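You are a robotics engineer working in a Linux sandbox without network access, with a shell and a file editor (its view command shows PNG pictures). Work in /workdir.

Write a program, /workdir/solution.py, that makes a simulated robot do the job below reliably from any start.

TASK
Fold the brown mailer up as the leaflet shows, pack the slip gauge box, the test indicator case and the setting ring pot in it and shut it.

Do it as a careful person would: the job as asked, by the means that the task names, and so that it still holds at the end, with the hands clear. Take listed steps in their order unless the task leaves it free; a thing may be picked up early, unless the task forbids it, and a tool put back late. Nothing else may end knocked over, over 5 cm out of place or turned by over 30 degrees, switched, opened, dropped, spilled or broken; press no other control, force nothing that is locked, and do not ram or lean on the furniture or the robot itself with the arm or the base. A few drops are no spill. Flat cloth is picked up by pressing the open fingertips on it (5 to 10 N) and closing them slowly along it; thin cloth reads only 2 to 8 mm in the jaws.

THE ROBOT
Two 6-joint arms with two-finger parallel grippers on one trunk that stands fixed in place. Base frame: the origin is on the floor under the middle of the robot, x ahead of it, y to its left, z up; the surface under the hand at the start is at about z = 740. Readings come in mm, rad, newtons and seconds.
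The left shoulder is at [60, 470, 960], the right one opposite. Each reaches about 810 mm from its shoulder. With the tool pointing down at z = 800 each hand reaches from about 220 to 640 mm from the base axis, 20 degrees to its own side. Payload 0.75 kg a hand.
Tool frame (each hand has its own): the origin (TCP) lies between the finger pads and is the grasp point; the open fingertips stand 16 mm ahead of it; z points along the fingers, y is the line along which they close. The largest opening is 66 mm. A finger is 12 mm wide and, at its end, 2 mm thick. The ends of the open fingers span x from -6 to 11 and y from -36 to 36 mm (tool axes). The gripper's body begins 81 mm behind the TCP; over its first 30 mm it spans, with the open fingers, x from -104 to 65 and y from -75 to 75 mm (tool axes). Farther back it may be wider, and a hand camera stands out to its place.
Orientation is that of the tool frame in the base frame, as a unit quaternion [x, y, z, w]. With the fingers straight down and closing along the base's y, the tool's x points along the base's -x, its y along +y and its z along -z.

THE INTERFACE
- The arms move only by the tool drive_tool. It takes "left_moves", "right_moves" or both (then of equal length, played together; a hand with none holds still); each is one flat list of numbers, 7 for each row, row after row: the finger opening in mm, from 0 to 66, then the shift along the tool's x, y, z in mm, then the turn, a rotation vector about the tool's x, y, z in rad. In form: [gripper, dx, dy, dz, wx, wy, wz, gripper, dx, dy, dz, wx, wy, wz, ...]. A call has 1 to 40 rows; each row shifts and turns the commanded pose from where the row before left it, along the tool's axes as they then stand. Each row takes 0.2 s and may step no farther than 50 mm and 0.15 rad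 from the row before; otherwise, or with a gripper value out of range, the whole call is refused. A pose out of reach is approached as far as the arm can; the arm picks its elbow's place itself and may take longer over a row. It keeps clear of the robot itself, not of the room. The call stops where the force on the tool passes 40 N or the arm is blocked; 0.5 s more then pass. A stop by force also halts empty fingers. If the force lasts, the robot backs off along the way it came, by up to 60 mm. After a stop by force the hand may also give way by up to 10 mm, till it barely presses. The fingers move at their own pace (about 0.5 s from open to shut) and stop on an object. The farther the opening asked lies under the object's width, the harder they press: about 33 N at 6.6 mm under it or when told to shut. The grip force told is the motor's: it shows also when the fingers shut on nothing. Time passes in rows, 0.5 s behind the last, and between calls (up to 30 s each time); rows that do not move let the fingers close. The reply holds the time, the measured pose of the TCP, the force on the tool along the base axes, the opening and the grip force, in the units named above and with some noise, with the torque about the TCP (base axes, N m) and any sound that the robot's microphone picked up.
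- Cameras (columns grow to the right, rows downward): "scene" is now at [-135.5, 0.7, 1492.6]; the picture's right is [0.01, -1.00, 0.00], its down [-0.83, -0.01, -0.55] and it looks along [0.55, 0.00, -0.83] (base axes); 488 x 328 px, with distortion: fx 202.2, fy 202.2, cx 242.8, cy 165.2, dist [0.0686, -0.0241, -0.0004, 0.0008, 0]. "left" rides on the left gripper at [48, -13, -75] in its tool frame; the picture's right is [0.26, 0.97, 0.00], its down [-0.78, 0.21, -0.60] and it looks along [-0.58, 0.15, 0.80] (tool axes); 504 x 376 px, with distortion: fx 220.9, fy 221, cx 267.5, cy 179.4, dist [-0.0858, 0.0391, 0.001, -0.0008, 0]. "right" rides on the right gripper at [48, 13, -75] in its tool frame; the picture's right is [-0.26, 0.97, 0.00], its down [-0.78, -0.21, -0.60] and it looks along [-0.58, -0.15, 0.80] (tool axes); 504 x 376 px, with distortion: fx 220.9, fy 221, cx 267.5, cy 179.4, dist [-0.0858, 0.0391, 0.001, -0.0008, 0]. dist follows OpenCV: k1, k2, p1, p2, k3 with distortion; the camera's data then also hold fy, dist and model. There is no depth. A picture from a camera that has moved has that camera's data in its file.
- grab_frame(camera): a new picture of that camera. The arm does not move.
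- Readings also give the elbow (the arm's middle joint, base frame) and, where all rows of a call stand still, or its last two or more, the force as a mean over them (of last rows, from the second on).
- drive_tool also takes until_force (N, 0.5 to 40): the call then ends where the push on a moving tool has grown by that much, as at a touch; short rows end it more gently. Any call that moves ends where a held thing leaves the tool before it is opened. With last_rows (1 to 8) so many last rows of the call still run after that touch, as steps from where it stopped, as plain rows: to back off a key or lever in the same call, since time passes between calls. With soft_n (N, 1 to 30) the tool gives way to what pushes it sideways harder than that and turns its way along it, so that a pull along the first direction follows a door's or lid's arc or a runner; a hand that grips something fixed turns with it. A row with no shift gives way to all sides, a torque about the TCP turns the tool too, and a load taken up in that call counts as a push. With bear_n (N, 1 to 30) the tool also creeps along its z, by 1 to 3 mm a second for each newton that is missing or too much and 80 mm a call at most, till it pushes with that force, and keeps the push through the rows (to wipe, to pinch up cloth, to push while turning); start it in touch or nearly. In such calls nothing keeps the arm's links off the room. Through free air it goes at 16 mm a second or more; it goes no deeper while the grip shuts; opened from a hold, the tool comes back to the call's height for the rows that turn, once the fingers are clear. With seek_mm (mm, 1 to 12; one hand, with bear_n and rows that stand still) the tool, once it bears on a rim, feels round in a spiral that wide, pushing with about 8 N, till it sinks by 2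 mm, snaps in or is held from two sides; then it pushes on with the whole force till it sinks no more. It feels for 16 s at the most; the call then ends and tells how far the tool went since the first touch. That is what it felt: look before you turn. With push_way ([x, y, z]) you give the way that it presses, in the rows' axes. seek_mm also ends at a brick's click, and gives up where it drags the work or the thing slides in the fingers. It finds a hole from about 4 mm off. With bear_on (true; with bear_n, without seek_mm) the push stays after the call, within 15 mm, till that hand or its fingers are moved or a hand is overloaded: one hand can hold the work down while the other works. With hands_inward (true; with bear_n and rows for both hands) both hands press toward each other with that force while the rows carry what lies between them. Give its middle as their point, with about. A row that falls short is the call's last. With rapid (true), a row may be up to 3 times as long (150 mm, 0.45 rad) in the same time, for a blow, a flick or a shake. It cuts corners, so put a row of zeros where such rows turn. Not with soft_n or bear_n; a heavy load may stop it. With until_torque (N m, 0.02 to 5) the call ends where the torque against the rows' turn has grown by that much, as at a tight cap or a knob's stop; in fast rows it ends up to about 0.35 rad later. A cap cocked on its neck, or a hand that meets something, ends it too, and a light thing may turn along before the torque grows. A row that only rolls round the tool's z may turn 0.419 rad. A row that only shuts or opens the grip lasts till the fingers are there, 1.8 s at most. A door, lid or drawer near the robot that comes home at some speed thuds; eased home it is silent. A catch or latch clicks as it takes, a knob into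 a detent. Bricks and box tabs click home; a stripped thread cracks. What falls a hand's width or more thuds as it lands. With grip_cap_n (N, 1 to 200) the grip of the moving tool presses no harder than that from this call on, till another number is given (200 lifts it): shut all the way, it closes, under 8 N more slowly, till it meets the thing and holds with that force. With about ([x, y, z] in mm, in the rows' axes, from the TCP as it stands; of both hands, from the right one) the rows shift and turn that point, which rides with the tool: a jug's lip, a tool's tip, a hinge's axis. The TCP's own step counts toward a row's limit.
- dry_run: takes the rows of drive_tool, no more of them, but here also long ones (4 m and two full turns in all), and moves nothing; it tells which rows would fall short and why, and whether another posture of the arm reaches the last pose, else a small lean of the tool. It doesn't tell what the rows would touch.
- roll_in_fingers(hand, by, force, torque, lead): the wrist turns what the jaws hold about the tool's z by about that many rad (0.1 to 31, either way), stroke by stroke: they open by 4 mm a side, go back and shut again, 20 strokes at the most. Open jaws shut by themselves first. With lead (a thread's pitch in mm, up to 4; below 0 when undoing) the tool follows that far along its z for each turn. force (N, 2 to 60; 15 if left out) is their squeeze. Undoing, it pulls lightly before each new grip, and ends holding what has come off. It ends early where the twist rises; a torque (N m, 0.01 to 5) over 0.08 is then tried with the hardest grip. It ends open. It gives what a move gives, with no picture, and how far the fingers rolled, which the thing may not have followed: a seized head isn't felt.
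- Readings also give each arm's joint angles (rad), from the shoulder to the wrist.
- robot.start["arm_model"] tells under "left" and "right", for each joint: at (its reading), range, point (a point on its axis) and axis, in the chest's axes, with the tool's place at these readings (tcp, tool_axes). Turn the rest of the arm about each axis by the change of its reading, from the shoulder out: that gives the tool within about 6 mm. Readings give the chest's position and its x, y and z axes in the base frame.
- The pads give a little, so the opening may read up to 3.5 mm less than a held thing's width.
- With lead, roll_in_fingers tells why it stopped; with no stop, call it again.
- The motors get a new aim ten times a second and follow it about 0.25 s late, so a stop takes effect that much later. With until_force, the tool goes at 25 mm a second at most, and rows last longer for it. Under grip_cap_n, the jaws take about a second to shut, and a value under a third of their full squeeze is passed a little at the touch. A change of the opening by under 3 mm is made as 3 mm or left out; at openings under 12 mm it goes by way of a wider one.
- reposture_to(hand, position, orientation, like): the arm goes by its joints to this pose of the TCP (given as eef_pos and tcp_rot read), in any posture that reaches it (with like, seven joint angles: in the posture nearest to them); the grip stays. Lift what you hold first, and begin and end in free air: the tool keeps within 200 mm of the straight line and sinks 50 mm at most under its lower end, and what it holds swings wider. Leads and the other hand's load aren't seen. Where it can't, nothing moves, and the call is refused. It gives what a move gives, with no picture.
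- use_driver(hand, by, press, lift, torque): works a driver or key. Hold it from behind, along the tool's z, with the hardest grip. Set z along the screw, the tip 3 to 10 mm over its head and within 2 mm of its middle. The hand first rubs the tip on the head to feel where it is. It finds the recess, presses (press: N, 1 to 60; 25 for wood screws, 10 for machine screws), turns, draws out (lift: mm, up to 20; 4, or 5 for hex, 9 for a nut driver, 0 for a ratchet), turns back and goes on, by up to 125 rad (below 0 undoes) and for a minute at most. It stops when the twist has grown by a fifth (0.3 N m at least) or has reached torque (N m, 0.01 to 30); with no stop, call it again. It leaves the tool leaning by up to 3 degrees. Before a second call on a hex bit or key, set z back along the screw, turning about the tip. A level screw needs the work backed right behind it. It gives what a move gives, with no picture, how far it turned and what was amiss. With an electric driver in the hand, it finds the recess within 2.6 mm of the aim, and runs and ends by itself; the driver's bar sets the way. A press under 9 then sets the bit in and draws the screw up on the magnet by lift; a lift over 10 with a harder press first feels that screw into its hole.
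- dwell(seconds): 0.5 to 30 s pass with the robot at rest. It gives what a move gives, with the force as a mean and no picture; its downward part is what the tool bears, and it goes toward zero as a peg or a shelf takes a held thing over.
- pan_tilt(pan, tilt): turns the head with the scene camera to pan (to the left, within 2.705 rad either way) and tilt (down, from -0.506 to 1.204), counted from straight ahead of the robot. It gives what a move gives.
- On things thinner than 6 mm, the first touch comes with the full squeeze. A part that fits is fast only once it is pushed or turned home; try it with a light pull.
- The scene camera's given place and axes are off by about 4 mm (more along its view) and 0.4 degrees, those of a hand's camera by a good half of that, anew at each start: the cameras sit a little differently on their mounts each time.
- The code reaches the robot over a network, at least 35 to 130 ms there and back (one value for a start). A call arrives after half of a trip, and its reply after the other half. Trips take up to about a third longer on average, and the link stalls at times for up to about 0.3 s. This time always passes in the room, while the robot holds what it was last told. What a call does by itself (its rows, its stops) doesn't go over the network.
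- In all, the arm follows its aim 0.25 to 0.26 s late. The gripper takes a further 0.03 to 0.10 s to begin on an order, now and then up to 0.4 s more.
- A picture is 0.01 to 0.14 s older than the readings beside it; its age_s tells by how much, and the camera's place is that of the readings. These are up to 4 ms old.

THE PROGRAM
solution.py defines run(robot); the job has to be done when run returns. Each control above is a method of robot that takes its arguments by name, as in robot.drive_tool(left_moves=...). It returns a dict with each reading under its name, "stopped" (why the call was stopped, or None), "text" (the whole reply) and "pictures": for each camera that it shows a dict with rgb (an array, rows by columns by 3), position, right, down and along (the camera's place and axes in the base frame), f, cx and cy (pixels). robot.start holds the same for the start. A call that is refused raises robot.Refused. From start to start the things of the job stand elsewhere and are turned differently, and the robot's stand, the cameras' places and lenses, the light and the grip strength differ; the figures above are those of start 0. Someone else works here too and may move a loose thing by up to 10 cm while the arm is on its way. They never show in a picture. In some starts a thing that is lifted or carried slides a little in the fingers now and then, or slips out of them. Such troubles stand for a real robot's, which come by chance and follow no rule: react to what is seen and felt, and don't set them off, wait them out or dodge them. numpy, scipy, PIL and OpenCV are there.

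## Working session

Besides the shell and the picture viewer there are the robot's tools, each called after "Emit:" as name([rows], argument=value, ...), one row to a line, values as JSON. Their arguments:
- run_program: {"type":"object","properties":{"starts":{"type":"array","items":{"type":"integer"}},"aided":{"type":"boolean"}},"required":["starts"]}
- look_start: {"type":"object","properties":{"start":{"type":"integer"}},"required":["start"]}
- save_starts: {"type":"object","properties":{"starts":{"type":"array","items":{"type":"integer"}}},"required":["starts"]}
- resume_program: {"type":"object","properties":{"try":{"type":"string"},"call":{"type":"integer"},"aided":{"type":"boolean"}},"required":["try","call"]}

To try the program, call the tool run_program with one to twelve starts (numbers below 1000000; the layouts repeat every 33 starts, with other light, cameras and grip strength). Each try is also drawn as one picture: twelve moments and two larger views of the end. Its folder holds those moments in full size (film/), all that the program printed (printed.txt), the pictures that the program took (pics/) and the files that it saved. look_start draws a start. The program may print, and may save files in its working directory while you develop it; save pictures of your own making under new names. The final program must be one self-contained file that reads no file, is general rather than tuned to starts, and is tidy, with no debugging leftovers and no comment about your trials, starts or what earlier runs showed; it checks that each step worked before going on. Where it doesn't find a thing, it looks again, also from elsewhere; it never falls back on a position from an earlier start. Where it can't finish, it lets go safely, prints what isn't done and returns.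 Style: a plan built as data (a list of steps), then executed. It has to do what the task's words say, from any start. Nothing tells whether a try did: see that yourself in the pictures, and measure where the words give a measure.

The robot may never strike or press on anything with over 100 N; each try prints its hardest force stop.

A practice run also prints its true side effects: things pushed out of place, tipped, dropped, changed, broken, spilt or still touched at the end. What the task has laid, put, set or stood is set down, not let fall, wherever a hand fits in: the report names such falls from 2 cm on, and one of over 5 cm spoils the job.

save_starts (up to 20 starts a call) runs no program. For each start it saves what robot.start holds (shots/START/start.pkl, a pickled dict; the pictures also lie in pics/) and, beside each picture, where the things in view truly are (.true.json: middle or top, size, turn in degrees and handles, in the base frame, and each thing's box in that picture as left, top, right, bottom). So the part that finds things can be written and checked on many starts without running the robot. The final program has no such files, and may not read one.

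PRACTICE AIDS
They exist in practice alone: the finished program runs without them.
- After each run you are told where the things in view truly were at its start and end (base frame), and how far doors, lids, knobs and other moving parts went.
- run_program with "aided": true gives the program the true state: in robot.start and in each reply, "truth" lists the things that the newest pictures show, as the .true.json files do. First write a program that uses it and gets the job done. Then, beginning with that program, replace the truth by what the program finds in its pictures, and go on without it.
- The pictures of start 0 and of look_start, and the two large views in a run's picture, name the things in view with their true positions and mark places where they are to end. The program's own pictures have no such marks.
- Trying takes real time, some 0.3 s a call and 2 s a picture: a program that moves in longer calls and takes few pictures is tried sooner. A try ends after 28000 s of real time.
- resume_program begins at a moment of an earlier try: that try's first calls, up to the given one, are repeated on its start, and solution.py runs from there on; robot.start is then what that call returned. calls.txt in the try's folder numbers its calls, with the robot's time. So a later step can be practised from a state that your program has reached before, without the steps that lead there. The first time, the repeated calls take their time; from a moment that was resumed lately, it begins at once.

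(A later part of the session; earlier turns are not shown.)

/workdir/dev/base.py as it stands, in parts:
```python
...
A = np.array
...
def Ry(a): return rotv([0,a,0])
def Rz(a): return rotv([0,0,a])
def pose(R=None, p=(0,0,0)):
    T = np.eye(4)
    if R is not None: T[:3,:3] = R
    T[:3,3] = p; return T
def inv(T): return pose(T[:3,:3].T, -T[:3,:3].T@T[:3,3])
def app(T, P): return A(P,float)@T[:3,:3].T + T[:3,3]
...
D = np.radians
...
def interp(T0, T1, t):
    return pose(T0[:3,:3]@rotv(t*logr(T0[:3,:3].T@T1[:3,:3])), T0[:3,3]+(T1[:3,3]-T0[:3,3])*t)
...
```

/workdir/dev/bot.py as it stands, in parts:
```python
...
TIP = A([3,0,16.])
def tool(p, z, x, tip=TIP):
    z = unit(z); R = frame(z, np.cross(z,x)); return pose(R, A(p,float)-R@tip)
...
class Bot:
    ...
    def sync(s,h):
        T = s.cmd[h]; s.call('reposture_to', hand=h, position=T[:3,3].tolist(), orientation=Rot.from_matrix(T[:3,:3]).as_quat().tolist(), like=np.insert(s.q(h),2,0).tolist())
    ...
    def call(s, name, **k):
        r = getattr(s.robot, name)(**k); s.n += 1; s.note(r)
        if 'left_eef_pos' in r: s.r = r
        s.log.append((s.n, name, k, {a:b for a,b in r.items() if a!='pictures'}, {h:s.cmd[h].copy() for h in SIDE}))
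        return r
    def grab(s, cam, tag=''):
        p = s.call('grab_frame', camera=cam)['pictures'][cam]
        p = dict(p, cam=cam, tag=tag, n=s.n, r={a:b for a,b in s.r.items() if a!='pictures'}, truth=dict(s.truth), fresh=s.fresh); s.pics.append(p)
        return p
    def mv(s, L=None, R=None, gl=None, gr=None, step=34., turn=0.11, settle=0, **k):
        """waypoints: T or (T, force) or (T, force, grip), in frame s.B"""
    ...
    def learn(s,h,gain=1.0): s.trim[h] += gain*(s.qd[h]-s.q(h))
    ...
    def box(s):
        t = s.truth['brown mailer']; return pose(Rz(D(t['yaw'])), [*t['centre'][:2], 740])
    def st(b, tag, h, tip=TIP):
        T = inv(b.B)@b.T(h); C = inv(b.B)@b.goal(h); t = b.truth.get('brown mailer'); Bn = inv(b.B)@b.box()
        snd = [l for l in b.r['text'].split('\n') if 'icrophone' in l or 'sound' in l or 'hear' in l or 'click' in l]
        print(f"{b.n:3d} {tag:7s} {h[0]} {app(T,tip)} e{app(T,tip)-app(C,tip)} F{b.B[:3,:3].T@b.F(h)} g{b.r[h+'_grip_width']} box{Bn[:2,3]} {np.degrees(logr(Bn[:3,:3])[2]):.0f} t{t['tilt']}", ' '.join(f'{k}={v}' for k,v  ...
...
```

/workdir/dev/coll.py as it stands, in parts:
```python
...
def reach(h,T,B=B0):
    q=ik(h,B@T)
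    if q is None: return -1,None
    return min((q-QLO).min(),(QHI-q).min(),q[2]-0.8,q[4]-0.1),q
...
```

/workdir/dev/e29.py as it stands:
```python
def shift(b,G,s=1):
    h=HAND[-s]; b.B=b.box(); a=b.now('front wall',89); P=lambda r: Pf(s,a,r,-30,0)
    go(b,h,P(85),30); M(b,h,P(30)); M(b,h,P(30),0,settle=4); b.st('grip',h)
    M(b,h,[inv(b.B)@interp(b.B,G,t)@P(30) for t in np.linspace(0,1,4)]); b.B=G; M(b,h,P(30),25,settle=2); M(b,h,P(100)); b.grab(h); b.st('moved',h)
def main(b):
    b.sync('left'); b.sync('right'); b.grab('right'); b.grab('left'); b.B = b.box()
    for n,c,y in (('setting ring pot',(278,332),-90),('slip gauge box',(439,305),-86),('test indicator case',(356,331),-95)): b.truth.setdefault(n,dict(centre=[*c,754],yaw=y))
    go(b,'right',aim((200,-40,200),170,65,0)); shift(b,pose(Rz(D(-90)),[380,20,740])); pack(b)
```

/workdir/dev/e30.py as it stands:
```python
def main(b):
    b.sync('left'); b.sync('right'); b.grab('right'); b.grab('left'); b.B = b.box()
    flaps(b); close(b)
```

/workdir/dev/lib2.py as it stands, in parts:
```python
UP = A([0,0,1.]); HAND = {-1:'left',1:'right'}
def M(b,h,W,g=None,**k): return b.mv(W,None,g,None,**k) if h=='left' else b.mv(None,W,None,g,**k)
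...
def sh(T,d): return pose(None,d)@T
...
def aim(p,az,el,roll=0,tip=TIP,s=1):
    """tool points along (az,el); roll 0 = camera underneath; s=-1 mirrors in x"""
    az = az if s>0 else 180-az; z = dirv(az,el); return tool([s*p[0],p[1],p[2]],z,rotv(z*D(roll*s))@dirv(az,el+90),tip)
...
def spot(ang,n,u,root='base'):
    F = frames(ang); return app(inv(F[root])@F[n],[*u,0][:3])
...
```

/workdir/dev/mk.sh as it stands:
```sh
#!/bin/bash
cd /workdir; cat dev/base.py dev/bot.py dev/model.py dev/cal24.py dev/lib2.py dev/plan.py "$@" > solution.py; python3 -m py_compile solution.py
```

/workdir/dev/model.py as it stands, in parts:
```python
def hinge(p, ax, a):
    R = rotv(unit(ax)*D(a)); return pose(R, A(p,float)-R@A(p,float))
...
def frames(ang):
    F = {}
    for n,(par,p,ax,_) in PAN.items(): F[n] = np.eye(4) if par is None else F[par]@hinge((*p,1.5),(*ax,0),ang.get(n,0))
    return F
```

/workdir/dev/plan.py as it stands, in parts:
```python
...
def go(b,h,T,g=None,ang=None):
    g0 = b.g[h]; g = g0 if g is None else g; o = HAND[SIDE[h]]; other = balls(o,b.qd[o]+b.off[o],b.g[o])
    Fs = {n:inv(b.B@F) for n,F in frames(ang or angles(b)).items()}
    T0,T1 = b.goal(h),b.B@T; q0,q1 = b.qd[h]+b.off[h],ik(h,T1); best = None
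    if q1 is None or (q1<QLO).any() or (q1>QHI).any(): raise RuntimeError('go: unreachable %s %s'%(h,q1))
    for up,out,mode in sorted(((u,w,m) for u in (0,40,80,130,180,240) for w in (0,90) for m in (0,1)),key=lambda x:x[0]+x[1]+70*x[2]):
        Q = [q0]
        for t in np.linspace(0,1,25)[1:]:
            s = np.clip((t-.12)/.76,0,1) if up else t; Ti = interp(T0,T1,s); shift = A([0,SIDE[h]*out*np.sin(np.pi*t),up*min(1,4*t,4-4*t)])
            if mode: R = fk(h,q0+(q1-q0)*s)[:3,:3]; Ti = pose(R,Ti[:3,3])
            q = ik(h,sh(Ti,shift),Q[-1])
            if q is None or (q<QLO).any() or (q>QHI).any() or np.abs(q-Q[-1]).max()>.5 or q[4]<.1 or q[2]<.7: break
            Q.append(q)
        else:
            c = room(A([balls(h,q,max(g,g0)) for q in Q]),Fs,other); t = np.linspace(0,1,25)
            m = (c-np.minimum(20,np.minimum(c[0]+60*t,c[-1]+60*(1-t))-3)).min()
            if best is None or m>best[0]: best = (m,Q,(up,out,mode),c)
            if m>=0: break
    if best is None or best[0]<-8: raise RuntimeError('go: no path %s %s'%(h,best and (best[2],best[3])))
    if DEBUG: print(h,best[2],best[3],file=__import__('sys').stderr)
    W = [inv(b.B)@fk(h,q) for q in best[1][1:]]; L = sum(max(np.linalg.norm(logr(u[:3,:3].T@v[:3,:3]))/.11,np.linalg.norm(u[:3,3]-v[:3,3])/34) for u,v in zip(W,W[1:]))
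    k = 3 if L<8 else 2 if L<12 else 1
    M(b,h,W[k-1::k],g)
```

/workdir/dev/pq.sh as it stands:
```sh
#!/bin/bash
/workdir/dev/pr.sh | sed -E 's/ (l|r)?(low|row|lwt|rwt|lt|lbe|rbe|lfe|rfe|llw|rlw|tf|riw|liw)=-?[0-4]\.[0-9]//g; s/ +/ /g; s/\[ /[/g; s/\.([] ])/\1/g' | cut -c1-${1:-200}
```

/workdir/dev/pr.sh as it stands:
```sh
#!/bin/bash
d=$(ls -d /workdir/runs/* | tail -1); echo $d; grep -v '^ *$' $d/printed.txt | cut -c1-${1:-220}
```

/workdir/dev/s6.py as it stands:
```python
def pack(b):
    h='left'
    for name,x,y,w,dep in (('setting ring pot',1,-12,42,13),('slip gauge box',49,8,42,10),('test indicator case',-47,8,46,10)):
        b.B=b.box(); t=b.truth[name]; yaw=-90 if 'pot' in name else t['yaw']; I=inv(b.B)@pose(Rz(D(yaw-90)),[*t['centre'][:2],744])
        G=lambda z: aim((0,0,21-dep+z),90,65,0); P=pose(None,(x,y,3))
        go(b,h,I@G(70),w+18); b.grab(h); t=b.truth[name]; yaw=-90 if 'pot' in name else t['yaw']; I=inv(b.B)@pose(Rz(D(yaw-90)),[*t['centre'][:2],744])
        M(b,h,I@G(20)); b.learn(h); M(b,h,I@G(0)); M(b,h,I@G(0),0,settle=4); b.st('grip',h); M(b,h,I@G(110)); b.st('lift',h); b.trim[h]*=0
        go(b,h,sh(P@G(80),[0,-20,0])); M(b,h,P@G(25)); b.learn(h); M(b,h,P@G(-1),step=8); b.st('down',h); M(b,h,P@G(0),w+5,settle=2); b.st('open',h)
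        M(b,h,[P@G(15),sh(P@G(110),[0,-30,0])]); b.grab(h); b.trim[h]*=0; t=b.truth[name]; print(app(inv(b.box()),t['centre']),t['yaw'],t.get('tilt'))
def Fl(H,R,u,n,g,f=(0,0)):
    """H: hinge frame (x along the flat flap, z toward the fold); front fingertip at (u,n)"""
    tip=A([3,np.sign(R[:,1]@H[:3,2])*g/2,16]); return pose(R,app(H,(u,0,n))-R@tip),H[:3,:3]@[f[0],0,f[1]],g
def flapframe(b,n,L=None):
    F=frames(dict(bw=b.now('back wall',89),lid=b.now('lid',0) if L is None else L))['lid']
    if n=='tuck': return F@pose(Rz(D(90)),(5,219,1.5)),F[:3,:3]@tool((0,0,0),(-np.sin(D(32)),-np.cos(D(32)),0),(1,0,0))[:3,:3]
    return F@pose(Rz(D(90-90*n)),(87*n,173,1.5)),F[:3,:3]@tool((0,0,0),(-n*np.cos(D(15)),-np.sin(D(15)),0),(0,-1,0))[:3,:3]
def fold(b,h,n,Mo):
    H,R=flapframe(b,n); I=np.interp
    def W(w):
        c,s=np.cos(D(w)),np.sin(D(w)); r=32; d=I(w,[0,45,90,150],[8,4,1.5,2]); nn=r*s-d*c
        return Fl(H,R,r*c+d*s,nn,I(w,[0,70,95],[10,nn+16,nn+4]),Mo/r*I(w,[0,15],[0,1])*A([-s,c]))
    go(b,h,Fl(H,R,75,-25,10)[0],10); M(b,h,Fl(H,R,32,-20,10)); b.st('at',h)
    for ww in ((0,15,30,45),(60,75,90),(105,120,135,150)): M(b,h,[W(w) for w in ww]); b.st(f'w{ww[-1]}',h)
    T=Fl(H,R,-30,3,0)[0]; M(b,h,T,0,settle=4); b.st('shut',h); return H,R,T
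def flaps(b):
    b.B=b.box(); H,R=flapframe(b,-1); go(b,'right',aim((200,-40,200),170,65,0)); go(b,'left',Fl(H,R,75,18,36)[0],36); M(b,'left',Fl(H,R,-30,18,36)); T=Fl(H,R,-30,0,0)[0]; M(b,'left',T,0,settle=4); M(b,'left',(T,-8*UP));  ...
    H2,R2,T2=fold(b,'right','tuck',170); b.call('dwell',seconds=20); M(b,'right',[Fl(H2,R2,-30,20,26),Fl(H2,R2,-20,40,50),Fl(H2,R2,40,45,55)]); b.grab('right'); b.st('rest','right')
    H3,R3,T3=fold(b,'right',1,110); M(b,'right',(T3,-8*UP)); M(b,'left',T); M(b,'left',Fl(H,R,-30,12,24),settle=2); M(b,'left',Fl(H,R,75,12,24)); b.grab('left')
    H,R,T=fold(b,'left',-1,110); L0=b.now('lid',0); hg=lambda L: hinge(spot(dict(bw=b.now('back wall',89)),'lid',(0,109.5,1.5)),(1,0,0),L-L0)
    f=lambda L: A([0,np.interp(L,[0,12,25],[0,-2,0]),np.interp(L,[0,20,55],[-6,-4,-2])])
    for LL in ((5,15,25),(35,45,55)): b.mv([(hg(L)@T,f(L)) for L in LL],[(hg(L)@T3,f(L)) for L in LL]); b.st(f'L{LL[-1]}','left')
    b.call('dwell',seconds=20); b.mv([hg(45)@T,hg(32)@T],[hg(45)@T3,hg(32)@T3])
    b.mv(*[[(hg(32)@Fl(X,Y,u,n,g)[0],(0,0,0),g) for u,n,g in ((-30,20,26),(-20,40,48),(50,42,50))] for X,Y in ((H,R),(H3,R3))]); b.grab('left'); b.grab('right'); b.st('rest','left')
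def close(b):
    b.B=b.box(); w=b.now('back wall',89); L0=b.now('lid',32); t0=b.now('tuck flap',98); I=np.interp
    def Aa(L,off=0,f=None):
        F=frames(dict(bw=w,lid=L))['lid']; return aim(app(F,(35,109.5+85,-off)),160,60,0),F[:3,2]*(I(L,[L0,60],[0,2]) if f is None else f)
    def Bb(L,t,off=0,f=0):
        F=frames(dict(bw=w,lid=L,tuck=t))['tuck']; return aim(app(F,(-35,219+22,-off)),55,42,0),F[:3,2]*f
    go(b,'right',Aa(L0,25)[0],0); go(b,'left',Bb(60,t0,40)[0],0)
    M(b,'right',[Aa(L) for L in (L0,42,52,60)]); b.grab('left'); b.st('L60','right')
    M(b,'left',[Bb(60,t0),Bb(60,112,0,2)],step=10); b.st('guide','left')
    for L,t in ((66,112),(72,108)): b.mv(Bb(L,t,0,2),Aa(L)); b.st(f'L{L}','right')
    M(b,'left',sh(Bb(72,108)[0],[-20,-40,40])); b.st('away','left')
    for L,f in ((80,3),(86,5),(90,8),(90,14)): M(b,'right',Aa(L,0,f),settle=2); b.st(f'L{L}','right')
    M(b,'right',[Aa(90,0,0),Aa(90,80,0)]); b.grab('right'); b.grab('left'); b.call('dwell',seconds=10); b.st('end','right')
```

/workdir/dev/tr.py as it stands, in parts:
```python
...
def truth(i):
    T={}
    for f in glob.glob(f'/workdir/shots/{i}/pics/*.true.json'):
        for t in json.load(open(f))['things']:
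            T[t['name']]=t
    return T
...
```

```bash
cd /workdir; cat > /tmp/t.py <<'E'
__file__='/workdir/dev/coll.py'; exec(open(__file__).read())
exec(open('/workdir/dev/s6.py').read())
class Bb:
    def now(s,n,d=0): return d
b=Bb()
for B in ((384,11),(384,-20),(400,-40)):
  B=pose(Rz(D(-91)),[*B,740]); print(B[:2,3])
  for h,n in (('right','tuck'),('right',1),('left',-1)):
    H,R=flapframe(b,n)
    for u,nn in ((75,-25),(32,-20),(0,32),(-30,3)):
        m,q=reach(h,Fl(H,R,u,nn,10)[0],B); print(h,n,u,nn,round(m,2),None if q is None else np.round(q,2).tolist())
E
python3 /tmp/t.py
```

```text
[384.  11.]
right tuck 75 -25 -0.12 [0.72, 0.78, 0.68, 0.43, 1.32, -0.86]
right tuck 32 -20 0.08 [0.72, 0.75, 0.88, 0.45, 1.16, -0.93]
right tuck 0 32 0.43 [0.79, 0.61, 1.23, 0.48, 0.94, -0.97]
right tuck -30 3 0.34 [0.75, 0.72, 1.14, 0.5, 0.94, -1.03]
right 1 75 -25 0.53 [0.26, 0.69, 1.79, 1.62, 1.2, -2.44]
right 1 32 -20 0.51 [0.36, 0.71, 1.74, 1.69, 1.13, -2.41]
right 1 0 32 0.53 [0.49, 0.64, 1.9, 1.84, 1.08, -2.52]
right 1 -30 3 0.5 [0.51, 0.72, 1.71, 1.81, 1.03, -2.41]
left -1 75 -25 0.51 [0.21, 0.71, 1.75, 1.55, 1.25, -2.41]
left -1 32 -20 0.5 [0.31, 0.72, 1.72, 1.62, 1.19, -2.4]
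left -1 0 32 0.54 [0.43, 0.64, 1.9, 1.76, 1.13, -2.51]
left -1 -30 3 0.5 [0.46, 0.72, 1.72, 1.74, 1.09, -2.4]
[384. -20.]
right tuck 75 -25 0.09 [0.67, 0.66, 0.89, 0.46, 1.25, -0.95]
right tuck 32 -20 0.25 [0.68, 0.66, 1.05, 0.48, 1.11, -1.01]
right tuck 0 32 0.57 [0.75, 0.54, 1.37, 0.52, 0.91, -1.06]
right tuck -30 3 0.48 [0.71, 0.65, 1.28, 0.54, 0.91, -1.11]
right 1 75 -25 0.54 [0.19, 0.68, 1.82, 1.57, 1.24, -2.45]
right 1 32 -20 0.53 [0.29, 0.69, 1.79, 1.65, 1.18, -2.44]
right 1 0 32 0.5 [0.42, 0.62, 1.95, 1.79, 1.12, -2.55]
right 1 -30 3 0.53 [0.45, 0.69, 1.78, 1.78, 1.08, -2.45]
left -1 75 -25 0.5 [0.28, 0.72, 1.71, 1.6, 1.2, -2.39]
left -1 32 -20 0.48 [0.38, 0.74, 1.67, 1.66, 1.14, -2.37]
left -1 0 32 0.55 [0.5, 0.67, 1.83, 1.8, 1.08, -2.48]
left -1 -30 3 0.47 [0.53, 0.75, 1.65, 1.77, 1.04, -2.37]
[400. -40.]
right tuck 75 -25 0.09 [0.63, 0.67, 0.89, 0.47, 1.27, -0.99]
right tuck 32 -20 0.25 [0.63, 0.66, 1.05, 0.5, 1.14, -1.06]
right tuck 0 32 0.57 [0.7, 0.53, 1.37, 0.54, 0.93, -1.11]
right tuck -30 3 0.48 [0.66, 0.65, 1.28, 0.55, 0.93, -1.16]
right 1 75 -25 0.52 [0.14, 0.7, 1.76, 1.52, 1.27, -2.42]
right 1 32 -20 0.51 [0.24, 0.71, 1.74, 1.59, 1.21, -2.41]
right 1 0 32 0.53 [0.35, 0.63, 1.92, 1.73, 1.15, -2.52]
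right 1 -30 3 0.51 [0.39, 0.71, 1.75, 1.72, 1.11, -2.42]
left -1 75 -25 0.45 [0.31, 0.77, 1.61, 1.6, 1.18, -2.33]
left -1 32 -20 0.43 [0.41, 0.79, 1.56, 1.65, 1.12, -2.3]
left -1 0 32 0.5 [0.52, 0.72, 1.73, 1.79, 1.05, -2.42]
left -1 -30 3 0.41 [0.55, 0.81, 1.52, 1.74, 1.01, -2.29]
```

```bash
cd /workdir; sed -i 's/go(b,h,Fl(H,R,75,-25,10)\[0\],10)/go(b,h,Fl(H,R,50,-32,10)[0],10)/' dev/s6.py; sed -i 's/q\[2\]<.7: break/q[2]<.5: break/' dev/plan.py; dev/mk.sh dev/s5.py dev/s6.py dev/e30.py; python3 dev/fake.py 052_start24 49
```

```text
Traceback (most recent call last):
  File "/workdir/dev/fake.py", line 28, in <module>
    with contextlib.redirect_stdout(o): main(b)
                                        ~~~~^^^
  File "<string>", line 379, in main
  File "<string>", line 361, in flaps
  File "<string>", line 142, in mv
RuntimeError: limit left [0.53, 0.64, 1.96, 2.01, 1.03, -3.08]
 35
```

```bash
cd /workdir; sed -i 's/(-n\*np.cos(D(15)),-np.sin(D(15)),0),(0,-1,0))/(-n*np.cos(D(15)),-np.sin(D(15)),0),(0,1,0))/' dev/s6.py; dev/mk.sh dev/s5.py dev/s6.py dev/e30.py; python3 dev/fake.py 052_start24 49
```

```text
ok 62 calls []
```

Emit:
resume_program(try="052_start24", call=267, aided=true)

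```text
start 24: the program ran to its end; ended at 735 s after 62 calls; force stops 0; side effects: parcel tray was pushed out of place; parcel flap is still touched; picture: runs/053_start24/film.png
truly, at the start (base frame, mm): brown mailer middle [348.0, -96.0, 741.0], turned -87.0 degrees; slip gauge box middle [553.0, 241.0, 754.0], turned -89.0 degrees; brown mailer inside top [352.0, -96.0, 743.0], turned -87.0 degrees; test indicator case middle [473.0, 246.0, 754.0], turned -98.0 degrees; setting ring pot middle [395.0, 250.0, 754.0], turned -93.0 degrees; outgoing tray middle [473.0, 246.0, 747.0], turned -93.0 degrees; red banana plug middle [552.0, 345.0, 746.0], turned -90.0 degrees; red banana plug middle [552.0, 385.0, 746.0], turned -90.0 degrees; yellow banana plug middle [552.0, 430.0, 746.0], turned -90.0 degrees; brown mailer front wall middle [265.0, -99.0, 741.0], turned to 0.0 degrees (shut 90.0, open 0.0); brown mailer left front ear middle [261.0, 20.0, 741.0], turned to -0.0 degrees (shut 90.0, open 0.0); brown mailer left outer wall middle [342.0, 29.0, 741.0], turned to -0.0 degrees (shut 90.0, open 0.0); brown mailer left inner wall middle [340.0, 88.0, 741.0], turned to 0.0 degrees (shut 90.0, open 0.0); brown mailer left wall top middle [341.0, 59.0, 741.0], turned to 0.0 degrees (shut 90.0, open 0.0); brown mailer right front ear middle [272.0, -219.0, 741.0], turned to -0.0 degrees (shut 90.0, open 0.0); brown mailer back wall middle [431.0, -92.0, 741.0], turned to -0.0 degrees (shut 90.0, open 0.0)
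truly, at the end (base frame, mm): brown mailer middle [409.0, 0.0, 741.0], turned -114.0 degrees; slip gauge box middle [399.0, -45.0, 753.0], turned -24.0 degrees; brown mailer inside top [412.0, -1.0, 743.0], turned -114.0 degrees; test indicator case middle [439.0, 42.0, 753.0], turned -38.0 degrees; setting ring pot middle [398.0, 14.0, 753.0], turned -18.0 degrees; brown mailer tuck flap middle [368.0, 19.0, 881.0], turned to -2.0 degrees (shut 90.0, open 0.0); brown mailer lid middle [421.0, -5.0, 830.0], turned to 48.6 degrees (shut 90.0, open 0.0); brown mailer right lid wing middle [375.0, -75.0, 817.0], turned to 103.2 degrees (shut 90.0, open 0.0); brown mailer right wall top middle [370.0, -86.0, 795.0], turned to 80.5 degrees (shut 90.0, open 0.0); brown mailer front wall middle [357.0, 24.0, 768.0], turned to 89.5 degrees (shut 90.0, open 0.0); brown mailer right inner wall middle [371.0, -83.0, 770.0], turned to 98.6 degrees (shut 90.0, open 0.0); brown mailer right outer wall middle [368.0, -89.0, 768.0], turned to 89.6 degrees (shut 90.0, open 0.0); brown mailer left lid wing middle [443.0, 76.0, 817.0], turned to 103.4 degrees (shut 90.0, open 0.0); brown mailer back wall middle [460.0, -22.0, 768.0], turned to 91.0 degrees (shut 90.0, open 0.0); brown mailer left wall top middle [448.0, 87.0, 795.0], turned to 80.2 degrees (shut 90.0, open 0.0); brown mailer left inner wall middle [446.0, 84.0, 770.0], turned to 98.9 degrees (shut 90.0, open 0.0)
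truly, parts that move: brown mailer front wall turns from 90 (shut) to 0 (open) degrees: 0 at the start, 0 to 89.5 on the way, 89.5 at the end; brown mailer left front ear turns from 90 (shut) to 0 (open) degrees: -0 at the start, -0 to 89.5 on the way, 89.5 at the end; brown mailer left outer wall turns from 90 (shut) to 0 (open) degrees: -0 at the start, -0 to 89.6 on the way, 89.6 at the end; brown mailer left inner wall turns from 90 (shut) to 0 (open) degrees: 0 at the start, 0 to 99.3 on the way, 98.9 at the end; brown mailer left wall top turns from 90 (shut) to 0 (open) degrees: 0 at the start, 0 to 80.2 on the way, 80.2 at the end; brown mailer right front ear turns from 90 (shut) to 0 (open) degrees: -0 at the start, -0 to 89.5 on the way, 89.5 at the end; brown mailer back wall turns from 90 (shut) to 0 (open) degrees: -0 at the start, -0 to 91.5 on the way, 91 at the end; brown mailer right wall top turns from 90 (shut) to 0 (open) degrees: 80.1 at the start, 80.1 to 80.5 on the way, 80.5 at the end
```

```bash
cd /workdir; dev/pq.sh 260 | sed -E 's/ (lwt|rwt|lfe|rfe|lbe|rbe|liw|riw|low|row|fw|bw)=[0-9]+//g'
```

```text
/workdir/runs/053_start24
 10 hold l [-55.5 60.5 117.8] e[1.5 0.9 -0.1] F[1.9 1 12 ] g2.0 box[0 0] 0 t0 
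 12 at r [3.7 88.4 194.1] e[-1.3 -0.2 -0.6] F[-5.1 6 0.7] g10.1 box[0 0] 0 t0 
 13 w45 r [5.9 58 192 ] e[0.9 1.3 2.4] F[-4.5 8.3 3.9] g25.4 box[0 0] -1 t0 tf=22 
 14 w90 r [10.6 60.3 175.2] e[5.6 10.9 9.2] F[-4.1 6.6 6.4] g37.4 box[-0 1] -3 t0 lt=8 tf=20 
 15 w150 r [20.1 76.9 137.2] e[15.1 22.9 -0.3] F[2.1 -0.7 1.4] g21.8 box[-0 2] -4 t0 tf=9 
 16 shut r [17.7 74 135.4] e[12.7 16.3 1.3] F[6.3 -0.6 1.8] g0.0 box[-1 -0] -3 t0 tf=8 
 19 rest r [12.1 55.1 202.2] e[7.1 8.7 -2.4] F[-0.9 3.5 -3 ] g54.2 box[0.1 -3 ] -6 t0 lt=6 tf=13 
 22 at r [118.8 71.2 120.6] e[-0.2 -1 -0 ] F[-1.2 1 -2.5] g10.1 box[0.1 -3 ] -3 t0 tf=8 
 23 w45 r [113.7 42.9 119.6] e[1.2 2 2.9] F[3.1 4.6 -1.1] g26.5 box[-1.9 -6 ] -5 t0 tf=8 rlw=33 
 24 w90 r [88.1 35.5 118.1] e[-0.4 0.9 2.2] F[4.5 -1.1 2.8] g38.2 box[-2.9 -7.1] -5 t0 tf=8 rlw=93 
 25 w150 r [65.6 49 118.3] e[5.3 8.5 1.6] F[4.9 -3.1 1.5] g21.8 box[-1 -1] -1 t0 tf=8 rlw=142 
 26 shut r [65.2 54.1 119.1] e[8.2 9.7 1.9] F[8.2 -3.8 5.1] g6.2 box[-2 -2] -1 t0 tf=8 rlw=172 
 33 at l [-118.3 78.2 119.7] e[0.7 0.8 0 ] F[0.5 2.4 -2.8] g10.1 box[-5 -0.1] -1 t0 lt=5.0 tf=8 
 34 w45 l [-116.6 50.2 117.6] e[-4.1 4.2 0.3] F[-3.6 4.1 -3.3] g26.1 box[-5 -0.1] 0 t0 lt=6 llw=34 tf=8 
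 35 w90 l [-89.4 41.6 116.7] e[-0.9 1.8 -0.2] F[-4.2 0.6 0.9] g38.6 box[-5 -1.1] 1 t0 lt=6 llw=106 tf=8 
 36 w150 l [-64 50.8 118 ] e[-3.7 5.2 0.7] F[-3.3 -4.4 1.6] g22.2 box[-6 0.9] 0 t0 lt=6 llw=167 tf=8 
 37 shut l [-61.9 53.2 118 ] e[-4.9 3.7 0.4] F[-7.6 -5.5 4.1] g6.6 box[-7.1 3.9] -2 t0 llw=172 tf=8 
 38 L25 l [-62.3 32.6 111.8] e[-5.3 4.4 0.1] F[-1.6 1.2 -0.2] g6.6 box[-7.1 3.9] -2 t0 lt=24 llw=172 tf=8 
 39 L55 l [-62.9 8.8 88.6] e[-5.9 5.7 -2 ] F[-2.1 1.6 1.9] g6.2 box[-6.1 4.9] -2 t0 lt=55 llw=172 tf=8 
 44 rest l [-136.9 10 100.6] e[0.1 0.5 0.1] F[1.1 2.6 -2.8] g51.1 box[-6.1 5.9] -2 t0 lt=32 llw=104 rlw=104 
 50 L60 r [37.6 -0.4 110.3] e[2.6 17 12.7] F[0.6 3.6 11.7] g0.0 box[0.8 3 ] -3 t0 lt=48 llw=103 tf=-16 rlw=103 
 51 guide l [-38 -40.7 85.9] e[-3 3.1 -0.8] F[-1.8 -2.1 2 ] g0.0 box[15.8 22.9] -19 t0 lt=64 llw=103 rlw=103 
 52 L66 r [37.3 -15.7 91.8] e[2.3 5.8 2.1] F[-1.4 2.7 4 ] g0.0 box[16.8 23.9] -21 t0 lt=68 llw=103 rlw=103 
 53 L72 r [37.2 -18.7 84.5] e[2.2 6 3.1] F[-0.7 2.5 4.7] g0.0 box[18.8 23 ] -21 t0 lt=73 llw=103 rlw=103 
 54 away l [-53.9 -88.8 104.9] e[1.1 1 -0.3] F[2.6 1.3 -3 ] g0.0 box[18.8 23 ] -21 t0 lt=74 llw=103 rlw=103 
 55 L80 r [34.6 -21.1 79.4] e[-0.4 6.5 9.5] F[5.6 -1.2 15.6] g0.0 box[16.8 23.9] -21 t0 lt=76 llw=104 rlw=103 
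 56 L86 r [32.2 -20.4 79.1] e[-2.8 8.4 18 ] F[8.1 -2.6 22.8] g0.0 box[14.8 23.8] -21 t0 lt=76 llw=105 rlw=103 
 57 L90 r [31.5 -20.5 78.2] e[-3.5 8.6 23.1] F[10.8 -5.6 28.7] g0.0 box[13.7 24.8] -21 t0 lt=76 llw=107 rlw=103 
 58 L90 r [31.2 -20.6 77.5] e[-3.8 8.5 22.4] F[6.3 -2.7 30.4] g0.0 box[13.7 24.8] -21 t0 lt=77 llw=110 rlw=103 
 62 end r [35.9 -27.9 139.7] e[0.9 2 4.6] F[-0.7 0.7 -1.9] g0.0 box[16 19.9] -21 t0 lt=49 llw=103 rlw=103 
```

```bash
cd /workdir
python3 - <<'E'
s=open('/workdir/dev/s6.py').read()
i=s.index('def Fl(')
pack='''def pack(b):
    h='left'
    for name,x,x2,w,dep in (('slip gauge box',33,54,42,11),('test indicator case',-30,-52,46,11),('setting ring pot',2,0,42,11)):
        b.B=b.box(); t=b.truth[name]; y=3 if x2 else -3
        def item():
            t=b.truth[name]; yaw=-90 if 'pot' in name else t['yaw']; return inv(b.B)@pose(Rz(D(yaw-90)),[*t['centre'][:2],744])
        G=lambda z: aim((0,0,21-dep+z),90,60,0); P=pose(None,(x,y,3))
        go(b,h,item()@G(70),w+18); b.grab(h); I=item()
        M(b,h,I@G(20)); b.learn(h); M(b,h,I@G(0)); M(b,h,I@G(0),0,settle=4); b.st('grip',h); M(b,h,I@G(110)); b.trim[h]*=0
        go(b,h,sh(P@G(80),[0,-20,0])); M(b,h,P@G(28)); b.learn(h); M(b,h,P@G(-1),step=8); b.st('down',h); M(b,h,P@G(0),w+5,settle=2); b.st('open',h)
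        if x2:
            s=np.sign(x2); Q=lambda x,z: sh(G(z),(x,y,3)); c=w/2+7.5
            M(b,h,[(P@G(22),(0,0,0),w+5),(Q(x-s*(c+7),22),(0,0,0),0),Q(x-s*(c+7),0),Q(x2-s*c,0)],step=15); b.st('push',h); M(b,h,Q(x2-s*(c+5),20))
        M(b,h,[sh(now(b,h),15*UP),sh(P@G(110),[0,-30,0])]); b.grab(h); b.trim[h]*=0; t=b.truth[name]; print(app(inv(b.box()),t['centre']),t['yaw'],t.get('tilt'))
'''
rest='''def Fl(H,R,u,n,g,f=(0,0)):
    """H: hinge frame (x along the flat flap, z toward the fold); front fingertip at (u,n)"""
    tip=A([3,np.sign(R[:,1]@H[:3,2])*g/2,16]); return pose(R,app(H,(u,0,n))-R@tip),H[:3,:3]@[f[0],0,f[1]],g
def flapframe(b,n,L=None,v=173):
    F=frames(dict(bw=b.now('back wall',89),lid=b.now('lid',0) if L is None else L))['lid']
    if n=='tuck': return F@pose(Rz(D(90)),(5,219,1.5)),F[:3,:3]@tool((0,0,0),(-np.sin(D(30)),-np.cos(D(30)),0),(1,0,0))[:3,:3]
    return F@pose(Rz(D(90-90*n)),(87*n,v,1.5)),F[:3,:3]@tool((0,0,0),(-n*np.cos(D(15)),-np.sin(D(15)),0),(0,1,0))[:3,:3]
def sweep(H,R,w,Mo,w0=0):
    I=np.interp; c,s=np.cos(D(w)),np.sin(D(w)); r=32; d=I(w,[0,45,90,150],[8,4,1.5,2]); nn=r*s-d*c
    return Fl(H,R,r*c+d*s,nn,I(w,[0,70,95],[10,nn+16,nn+4]),Mo/r*I(w,[w0,w0+20],[0,1])*A([-s,c]))
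def tuck(b):
    h='right'; b.B=b.box(); H,R=flapframe(b,-1,v=188); go(b,h,aim((200,-40,200),170,65,0)); go(b,'left',Fl(H,R,75,18,36)[0],36); M(b,'left',Fl(H,R,-30,18,36)); T=Fl(H,R,-30,0,0)[0]; M(b,'left',T,0,settle=4); M(b,'left',(T,-6*UP)); b.st('hold','left')
    H2,R2=flapframe(b,'tuck'); go(b,h,Fl(H2,R2,62,18,36)[0],36); M(b,h,Fl(H2,R2,12,18,36)); P=Fl(H2,R2,12,0,0)[0]; M(b,h,P,0,settle=4); b.st('pinch',h)
    rot=lambda a: H2@pose(Ry(D(-a)))@inv(H2)
    for aa in ((10,20),(35,50),(60,70),(55,40)): b.mv([(T,(0,2,-6)) for a in aa],[rot(a)@P for a in aa]); b.st(f'p{aa[-1]}',h)
    M(b,h,rot(40)@P,30,settle=2); M(b,h,[rot(40)@Fl(H2,R2,62,15,30),] if 0 else [rot(40)@Fl(H2,R2,62,15,30)[0]]); b.st('off',h)
    M(b,h,[Fl(H2,R2,56,10,20),Fl(H2,R2,34,-4,20)]); b.st('at',h)
    def Lf(W): f=W[1]; p=app(W[0],TIP); return (T,(0,((p[2]-53)*-f[1]+(p[1]-56.5)*f[2])/100,-6))
    for ww in ((30,45,60),(75,90),(105,120,135,150)):
        Ws=[sweep(H2,R2,w,190,35) for w in ww]; b.mv([Lf(W) if w<125 else (T,-6*UP) for W,w in zip(Ws,ww)],Ws); b.st(f'w{ww[-1]}',h)
    M(b,h,Fl(H2,R2,-30,3,0)[0],0,settle=4); b.st('shut',h); b.call('dwell',seconds=20)
    M(b,h,[Fl(H2,R2,-30,20,26),Fl(H2,R2,-20,40,50),Fl(H2,R2,40,45,55)]); b.grab(h); b.st('rest',h)
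    return H,R,T
def fold(b,h,n,top=140):
    H,R=flapframe(b,n)
    go(b,h,Fl(H,R,60,-25,10)[0],10); M(b,h,Fl(H,R,32,-20,10)); b.st('at',h)
    for ww in ((0,15,30,45),(60,75,90),(105,120,top)): M(b,h,[sweep(H,R,w,110) for w in ww]); b.st(f'w{ww[-1]}',h)
    return H,R
def flaps(b):
    H,R,T=tuck(b); H3,R3=fold(b,'right',1); W3=sweep(H3,R3,140,0); M(b,'right',(W3[0],-4*UP))
    M(b,'left',T); M(b,'left',Fl(H,R,-30,12,24),settle=2); M(b,'left',Fl(H,R,60,12,24)); b.grab('left'); b.st('free','left')
    H,R=fold(b,'left',-1); W=sweep(H,R,140,0); T,T3=W[0],W3[0]; L0=b.now('lid',0); hg=lambda L: hinge(spot(dict(bw=b.now('back wall',89)),'lid',(0,109.5,1.5)),(1,0,0),L-L0)
    f=lambda L: A([0,np.interp(L,[0,12,25],[0,-2,0]),np.interp(L,[0,20,55],[-4,-4,-2])])
    for LL in ((5,15,25),(35,45,55)): b.mv([(hg(L)@T,f(L)) for L in LL],[(hg(L)@T3,f(L)) for L in LL]); b.st(f'L{LL[-1]}','left')
    b.call('dwell',seconds=20); b.mv([hg(45)@T,hg(35)@T],[hg(45)@T3,hg(35)@T3])
    b.mv(*[[(hg(35)@Fl(X,Y,u,n,g)[0],(0,0,0),g) for u,n,g in ((-20,38,46),(50,42,50))] for X,Y in ((H,R),(H3,R3))]); b.grab('left'); b.grab('right'); b.st('rest','left')
'''
close=s[s.index('def close('):]
open('/workdir/dev/s6.py','w').write(pack+rest+close)
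E
sed -i 's/\[380,20,740\]/[390,-15,740]/' dev/e29.py; dev/mk.sh dev/s5.py dev/s6.py dev/e29.py; python3 dev/fake.py 051_start24 37 390 -15 -90;  dev/mk.sh dev/s5.py dev/s6.py dev/e30.py; python3 dev/fake.py 052_start24 49 390 -15 -90; dev/mk.sh dev/s5.py dev/s6.py dev/e29.py
```

```text
ok 54 calls []
ok 68 calls []
```

Emit:
resume_program(try="051_start24", call=217, aided=true)

```text
start 24: the program ran to its end; ended at 589 s after 54 calls; force stops 0; side effects: parcel tray was pushed out of place; picture: runs/054_start24/film.png
truly, at the start (base frame, mm): brown mailer middle [348.0, -96.0, 741.0], turned -87.0 degrees; slip gauge box middle [553.0, 241.0, 754.0], turned -89.0 degrees; brown mailer inside top [352.0, -96.0, 743.0], turned -87.0 degrees; test indicator case middle [473.0, 246.0, 754.0], turned -98.0 degrees; setting ring pot middle [395.0, 250.0, 754.0], turned -93.0 degrees; outgoing tray middle [473.0, 246.0, 747.0], turned -93.0 degrees; red banana plug middle [552.0, 345.0, 746.0], turned -90.0 degrees; red banana plug middle [552.0, 385.0, 746.0], turned -90.0 degrees; yellow banana plug middle [552.0, 430.0, 746.0], turned -90.0 degrees; brown mailer front wall middle [265.0, -99.0, 741.0], turned to 0.0 degrees (shut 90.0, open 0.0); brown mailer left front ear middle [261.0, 20.0, 741.0], turned to -0.0 degrees (shut 90.0, open 0.0); brown mailer left outer wall middle [342.0, 29.0, 741.0], turned to -0.0 degrees (shut 90.0, open 0.0); brown mailer left inner wall middle [340.0, 88.0, 741.0], turned to 0.0 degrees (shut 90.0, open 0.0); brown mailer left wall top middle [341.0, 59.0, 741.0], turned to 0.0 degrees (shut 90.0, open 0.0); brown mailer right front ear middle [272.0, -219.0, 741.0], turned to -0.0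 degrees (shut 90.0, open 0.0); brown mailer back wall middle [431.0, -92.0, 741.0], turned to -0.0 degrees (shut 90.0, open 0.0)
truly, at the end (base frame, mm): brown mailer middle [389.0, -27.0, 741.0], turned -89.0 degrees; slip gauge box middle [395.0, -67.0, 753.0], turned 3.0 degrees; brown mailer inside top [393.0, -27.0, 743.0], turned -89.0 degrees; test indicator case middle [398.0, 18.0, 753.0], turned -9.0 degrees; setting ring pot middle [392.0, -32.0, 764.0], turned 0.0 degrees; brown mailer lid middle [447.0, -26.0, 849.0], turned to 0.2 degrees (shut 90.0, open 0.0); brown mailer tuck flap middle [447.0, -26.0, 927.0], turned to 1.2 degrees (shut 90.0, open 0.0); brown mailer front wall middle [333.0, -28.0, 768.0], turned to 89.4 degrees (shut 90.0, open 0.0); brown mailer right wall top middle [391.0, -122.0, 795.0], turned to 80.1 degrees (shut 90.0, open 0.0); brown mailer left wall top middle [388.0, 68.0, 795.0], turned to 79.9 degrees (shut 90.0, open 0.0); brown mailer right lid wing middle [448.0, -132.0, 851.0], turned to 0.2 degrees (shut 90.0, open 0.0); brown mailer right inner wall middle [391.0, -118.0, 770.0], turned to 99.0 degrees (shut 90.0, open 0.0); brown mailer back wall middle [446.0, -26.0, 768.0], turned to 89.4 degrees (shut 90.0, open 0.0); brown mailer left lid wing middle [445.0, 80.0, 851.0], turned to 0.2 degrees (shut 90.0, open 0.0); brown mailer left inner wall middle [388.0, 65.0, 770.0], turned to 99.3 degrees (shut 90.0, open 0.0); brown mailer right outer wall middle [391.0, -125.0, 768.0], turned to 89.5 degrees (shut 90.0, open 0.0)
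truly, parts that move: brown mailer front wall turns from 90 (shut) to 0 (open) degrees: 0 at the start, 0 to 89.4 on the way, 89.4 at the end; brown mailer left front ear turns from 90 (shut) to 0 (open) degrees: -0 at the start, -0 to 89.5 on the way, 89.5 at the end; brown mailer left outer wall turns from 90 (shut) to 0 (open) degrees: -0 at the start, -0 to 89.6 on the way, 89.6 at the end; brown mailer left inner wall turns from 90 (shut) to 0 (open) degrees: 0 at the start, 0 to 99.3 on the way, 99.3 at the end; brown mailer left wall top turns from 90 (shut) to 0 (open) degrees: 0 at the start, 0 to 79.9 on the way, 79.9 at the end; brown mailer right front ear turns from 90 (shut) to 0 (open) degrees: -0 at the start, -0 to 89.5 on the way, 89.5 at the end; brown mailer back wall turns from 90 (shut) to 0 (open) degrees: -0 at the start, -0 to 89.4 on the way, 89.4 at the end; brown mailer right wall top turns from 90 (shut) to 0 (open) degrees: 80.1 at the start, 80.1 to 80.1 on the way, 80.1 at the end
```

```bash
cd /workdir; cat > dev/pw.sh <<'E'
#!/bin/bash
/workdir/dev/pq.sh 260 | sed -E 's/ (lwt|rwt|lfe|rfe|lbe|rbe|liw|riw|low|row|fw|bw)=[0-9]+//g'
E
chmod +x dev/pw.sh; dev/pw.sh; tail -1 runs/054*/calls.txt; dev/mk.sh dev/s5.py dev/s6.py dev/e30.py
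```

```text
/workdir/runs/054_start24
 9 grip l [-30 -56.7 29.4] e[0 0.3 -2.1] F[-1 -0.6 2.8] g2.0 box[-0 1] 0 t0 
 13 moved l [-31 -57.2 100.3] e[-1 0.7 -1.2] F[0.1 0.6 -2 ] g25.0 box[0 -1] 0 t0 
 19 grip l [-320.8 47.9 12.1] e[-0.8 -2.1 -1.9] F[-0.6 -2.5 2.7] g41.3 box[0 0] 0 t0 
 23 down l [33.2 3.9 12 ] e[0.2 0.9 0 ] F[-4.6 -2.6 0.4] g41.3 box[0 0] 0 t0 
 24 open l [35 4.7 12.5] e[2 1.7 -0.5] F[-0.3 0.5 -1.6] g47.6 box[0 0] 0 t0 
 25 push l [25.6 4.1 15.4] e[0.1 1.1 2.4] F[-5.6 -1.1 1.9] g0.0 box[12 0] 1 t0 
[41.1 5.3 13 ] 3.0 0
 33 grip l [-360.1 -27.2 12.6] e[-1.6 -0.4 -1.4] F[-0.6 -2.2 3.5] g45.2 box[0 0] 0 t0 
 37 down l [-30 4.7 11.7] e[0 1.7 -0.3] F[-2.9 -1.9 1.1] g45.2 box[0 0] 0 t0 
 38 open l [-27.7 5 11.9] e[2.3 2 -1.1] F[0 -0.1 -1.1] g51.5 box[0 0] 0 t0 
 39 push l [-17.1 1.5 14.6] e[4.4 -1.5 1.6] F[5.5 2.6 -1.7] g0.0 box[0 0] 0 t0 
[-44.8 9.8 13 ] -9.0 0
 47 grip l [-361.1 -105.5 12.7] e[-0.2 -0.8 -1.3] F[-0.5 -1.1 2.5] g41.0 box[0 0] 0 t0 
 51 down l [8.8 3.3 30.1] e[6.8 6.3 18.1] F[-6.7 -4.7 15.4] g41.0 box[0 0] 0 t0 
 52 open l [9.9 2.3 24.4] e[7.9 5.3 11.4] F[3.1 1.6 4.8] g46.8 box[0 0] 0 t0 
[5.1 2.9 24 ] 0.0 44
271 588.5 s grab_frame
```

```bash
cd /workdir
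python3 - <<'E'
s=open('/workdir/dev/s6.py').read()
i=s.index('def Fl(')
pack='''def pack(b):
    h='left'
    for name,x,ro,w,dep in (('slip gauge box',54,-12,42,12),('test indicator case',-52,12,46,12),('setting ring pot',2,0,42,11)):
        b.B=b.box(); t=b.truth[name]; y=3 if ro else -3
        def item():
            t=b.truth[name]; yaw=-90 if 'pot' in name else t['yaw']; return inv(b.B)@pose(Rz(D(yaw-90)),[*t['centre'][:2],744])
        G=lambda z: aim((0,0,21-dep+z),90,60,0); P=pose(None,(x,y,3))@hinge((w/2*np.sign(ro),0,0),(0,1,0),ro); Q=lambda z,dx=0: sh(P@G(0),(dx,0,z))
        go(b,h,item()@G(70),w+18); b.grab(h); I=item()
        M(b,h,I@G(20)); b.learn(h); M(b,h,I@G(0)); M(b,h,I@G(0),0,settle=4); b.st('grip',h); M(b,h,I@G(110)); b.trim[h]*=0
        go(b,h,sh(Q(80),[0,-20,0])); M(b,h,Q(25,np.sign(ro)*3)); b.learn(h); M(b,h,Q(-1),step=8); b.st('down',h); M(b,h,Q(0),w+5,settle=2); b.st('open',h)
        M(b,h,[Q(20,np.sign(ro)*4),sh(Q(110,np.sign(ro)*20),[0,-30,0])]); b.grab(h); b.trim[h]*=0; t=b.truth[name]; print(app(inv(b.box()),t['centre']),t['yaw'],t.get('tilt'))
'''
open('/workdir/dev/s6.py','w').write(pack+s[i:])
E
cat > dev/e31.py <<'E'
def main(b):
    b.sync('left'); b.sync('right'); b.grab('right'); b.grab('left'); b.B = b.box()
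    for n,c,y in (('setting ring pot',(278,332),-90),('slip gauge box',(439,305),-86),('test indicator case',(356,331),-95)): b.truth.setdefault(n,dict(centre=[*c,754],yaw=y))
    pack(b); flaps(b); close(b)
E
dev/mk.sh dev/s5.py dev/s6.py dev/e31.py; python3 dev/fake.py 054_start24 12 390 -15 -90
```

```text
ok 104 calls []
```

Emit:
resume_program(try="054_start24", call=230, aided=true)

```text
start 24: the program ran to its end; ended at 730 s after 98 calls; force stops 1, the hardest at 41 N; side effects: parcel tray was pushed out of place; parcel flap is still touched; picture: runs/055_start24/film.png
truly, at the start (base frame, mm): brown mailer middle [348.0, -96.0, 741.0], turned -87.0 degrees; slip gauge box middle [553.0, 241.0, 754.0], turned -89.0 degrees; brown mailer inside top [352.0, -96.0, 743.0], turned -87.0 degrees; test indicator case middle [473.0, 246.0, 754.0], turned -98.0 degrees; setting ring pot middle [395.0, 250.0, 754.0], turned -93.0 degrees; outgoing tray middle [473.0, 246.0, 747.0], turned -93.0 degrees; red banana plug middle [552.0, 345.0, 746.0], turned -90.0 degrees; red banana plug middle [552.0, 385.0, 746.0], turned -90.0 degrees; yellow banana plug middle [552.0, 430.0, 746.0], turned -90.0 degrees; brown mailer front wall middle [265.0, -99.0, 741.0], turned to 0.0 degrees (shut 90.0, open 0.0); brown mailer left front ear middle [261.0, 20.0, 741.0], turned to -0.0 degrees (shut 90.0, open 0.0); brown mailer left outer wall middle [342.0, 29.0, 741.0], turned to -0.0 degrees (shut 90.0, open 0.0); brown mailer left inner wall middle [340.0, 88.0, 741.0], turned to 0.0 degrees (shut 90.0, open 0.0); brown mailer left wall top middle [341.0, 59.0, 741.0], turned to 0.0 degrees (shut 90.0, open 0.0); brown mailer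 right front ear middle [272.0, -219.0, 741.0], turned to -0.0 degrees (shut 90.0, open 0.0); brown mailer back wall middle [431.0, -92.0, 741.0], turned to -0.0 degrees (shut 90.0, open 0.0)
truly, at the end (base frame, mm): brown mailer middle [292.0, -36.0, 741.0], turned -82.0 degrees; slip gauge box middle [304.0, -95.0, 753.0], turned 12.0 degrees; brown mailer inside top [296.0, -35.0, 743.0], turned -82.0 degrees; test indicator case middle [300.0, 18.0, 753.0], turned 1.0 degrees; setting ring pot middle [295.0, -39.0, 753.0], turned 3.0 degrees; brown mailer lid middle [332.0, -30.0, 847.0], turned to 17.1 degrees (shut 90.0, open 0.0); brown mailer tuck flap middle [293.0, -36.0, 898.0], turned to 76.0 degrees (shut 90.0, open 0.0); brown mailer right lid wing middle [329.0, -127.0, 843.0], turned to 64.9 degrees (shut 90.0, open 0.0); brown mailer back wall middle [348.0, -28.0, 768.0], turned to 90.1 degrees (shut 90.0, open 0.0); brown mailer front wall middle [236.0, -44.0, 768.0], turned to 89.5 degrees (shut 90.0, open 0.0); brown mailer right wall top middle [306.0, -130.0, 795.0], turned to 80.2 degrees (shut 90.0, open 0.0); brown mailer left wall top middle [279.0, 58.0, 795.0], turned to 79.9 degrees (shut 90.0, open 0.0); brown mailer left front ear middle [247.0, 54.0, 767.0], turned to 89.5 degrees (shut 90.0, open 0.0); brown mailer right inner wall middle [305.0, -126.0, 770.0], turned to 98.9 degrees (shut 90.0, open 0.0); brown mailer left lid wing middle [317.0, 75.0, 848.0], turned to 1.3 degrees (shut 90.0, open 0.0); brown mailer left inner wall middle [280.0, 55.0, 770.0], turned to 99.2 degrees (shut 90.0, open 0.0)
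truly, parts that move: brown mailer front wall turns from 90 (shut) to 0 (open) degrees: 0 at the start, 0 to 89.5 on the way, 89.5 at the end; brown mailer left front ear turns from 90 (shut) to 0 (open) degrees: -0 at the start, -0 to 89.5 on the way, 89.5 at the end; brown mailer left outer wall turns from 90 (shut) to 0 (open) degrees: -0 at the start, -0 to 89.6 on the way, 89.6 at the end; brown mailer left inner wall turns from 90 (shut) to 0 (open) degrees: 0 at the start, 0 to 99.3 on the way, 99.2 at the end; brown mailer left wall top turns from 90 (shut) to 0 (open) degrees: 0 at the start, 0 to 79.9 on the way, 79.9 at the end; brown mailer right front ear turns from 90 (shut) to 0 (open) degrees: -0 at the start, -0 to 89.5 on the way, 89.5 at the end; brown mailer back wall turns from 90 (shut) to 0 (open) degrees: -0 at the start, -0 to 91.4 on the way, 90.1 at the end; brown mailer right wall top turns from 90 (shut) to 0 (open) degrees: 80.1 at the start, 80.1 to 80.2 on the way, 80.2 at the end
```

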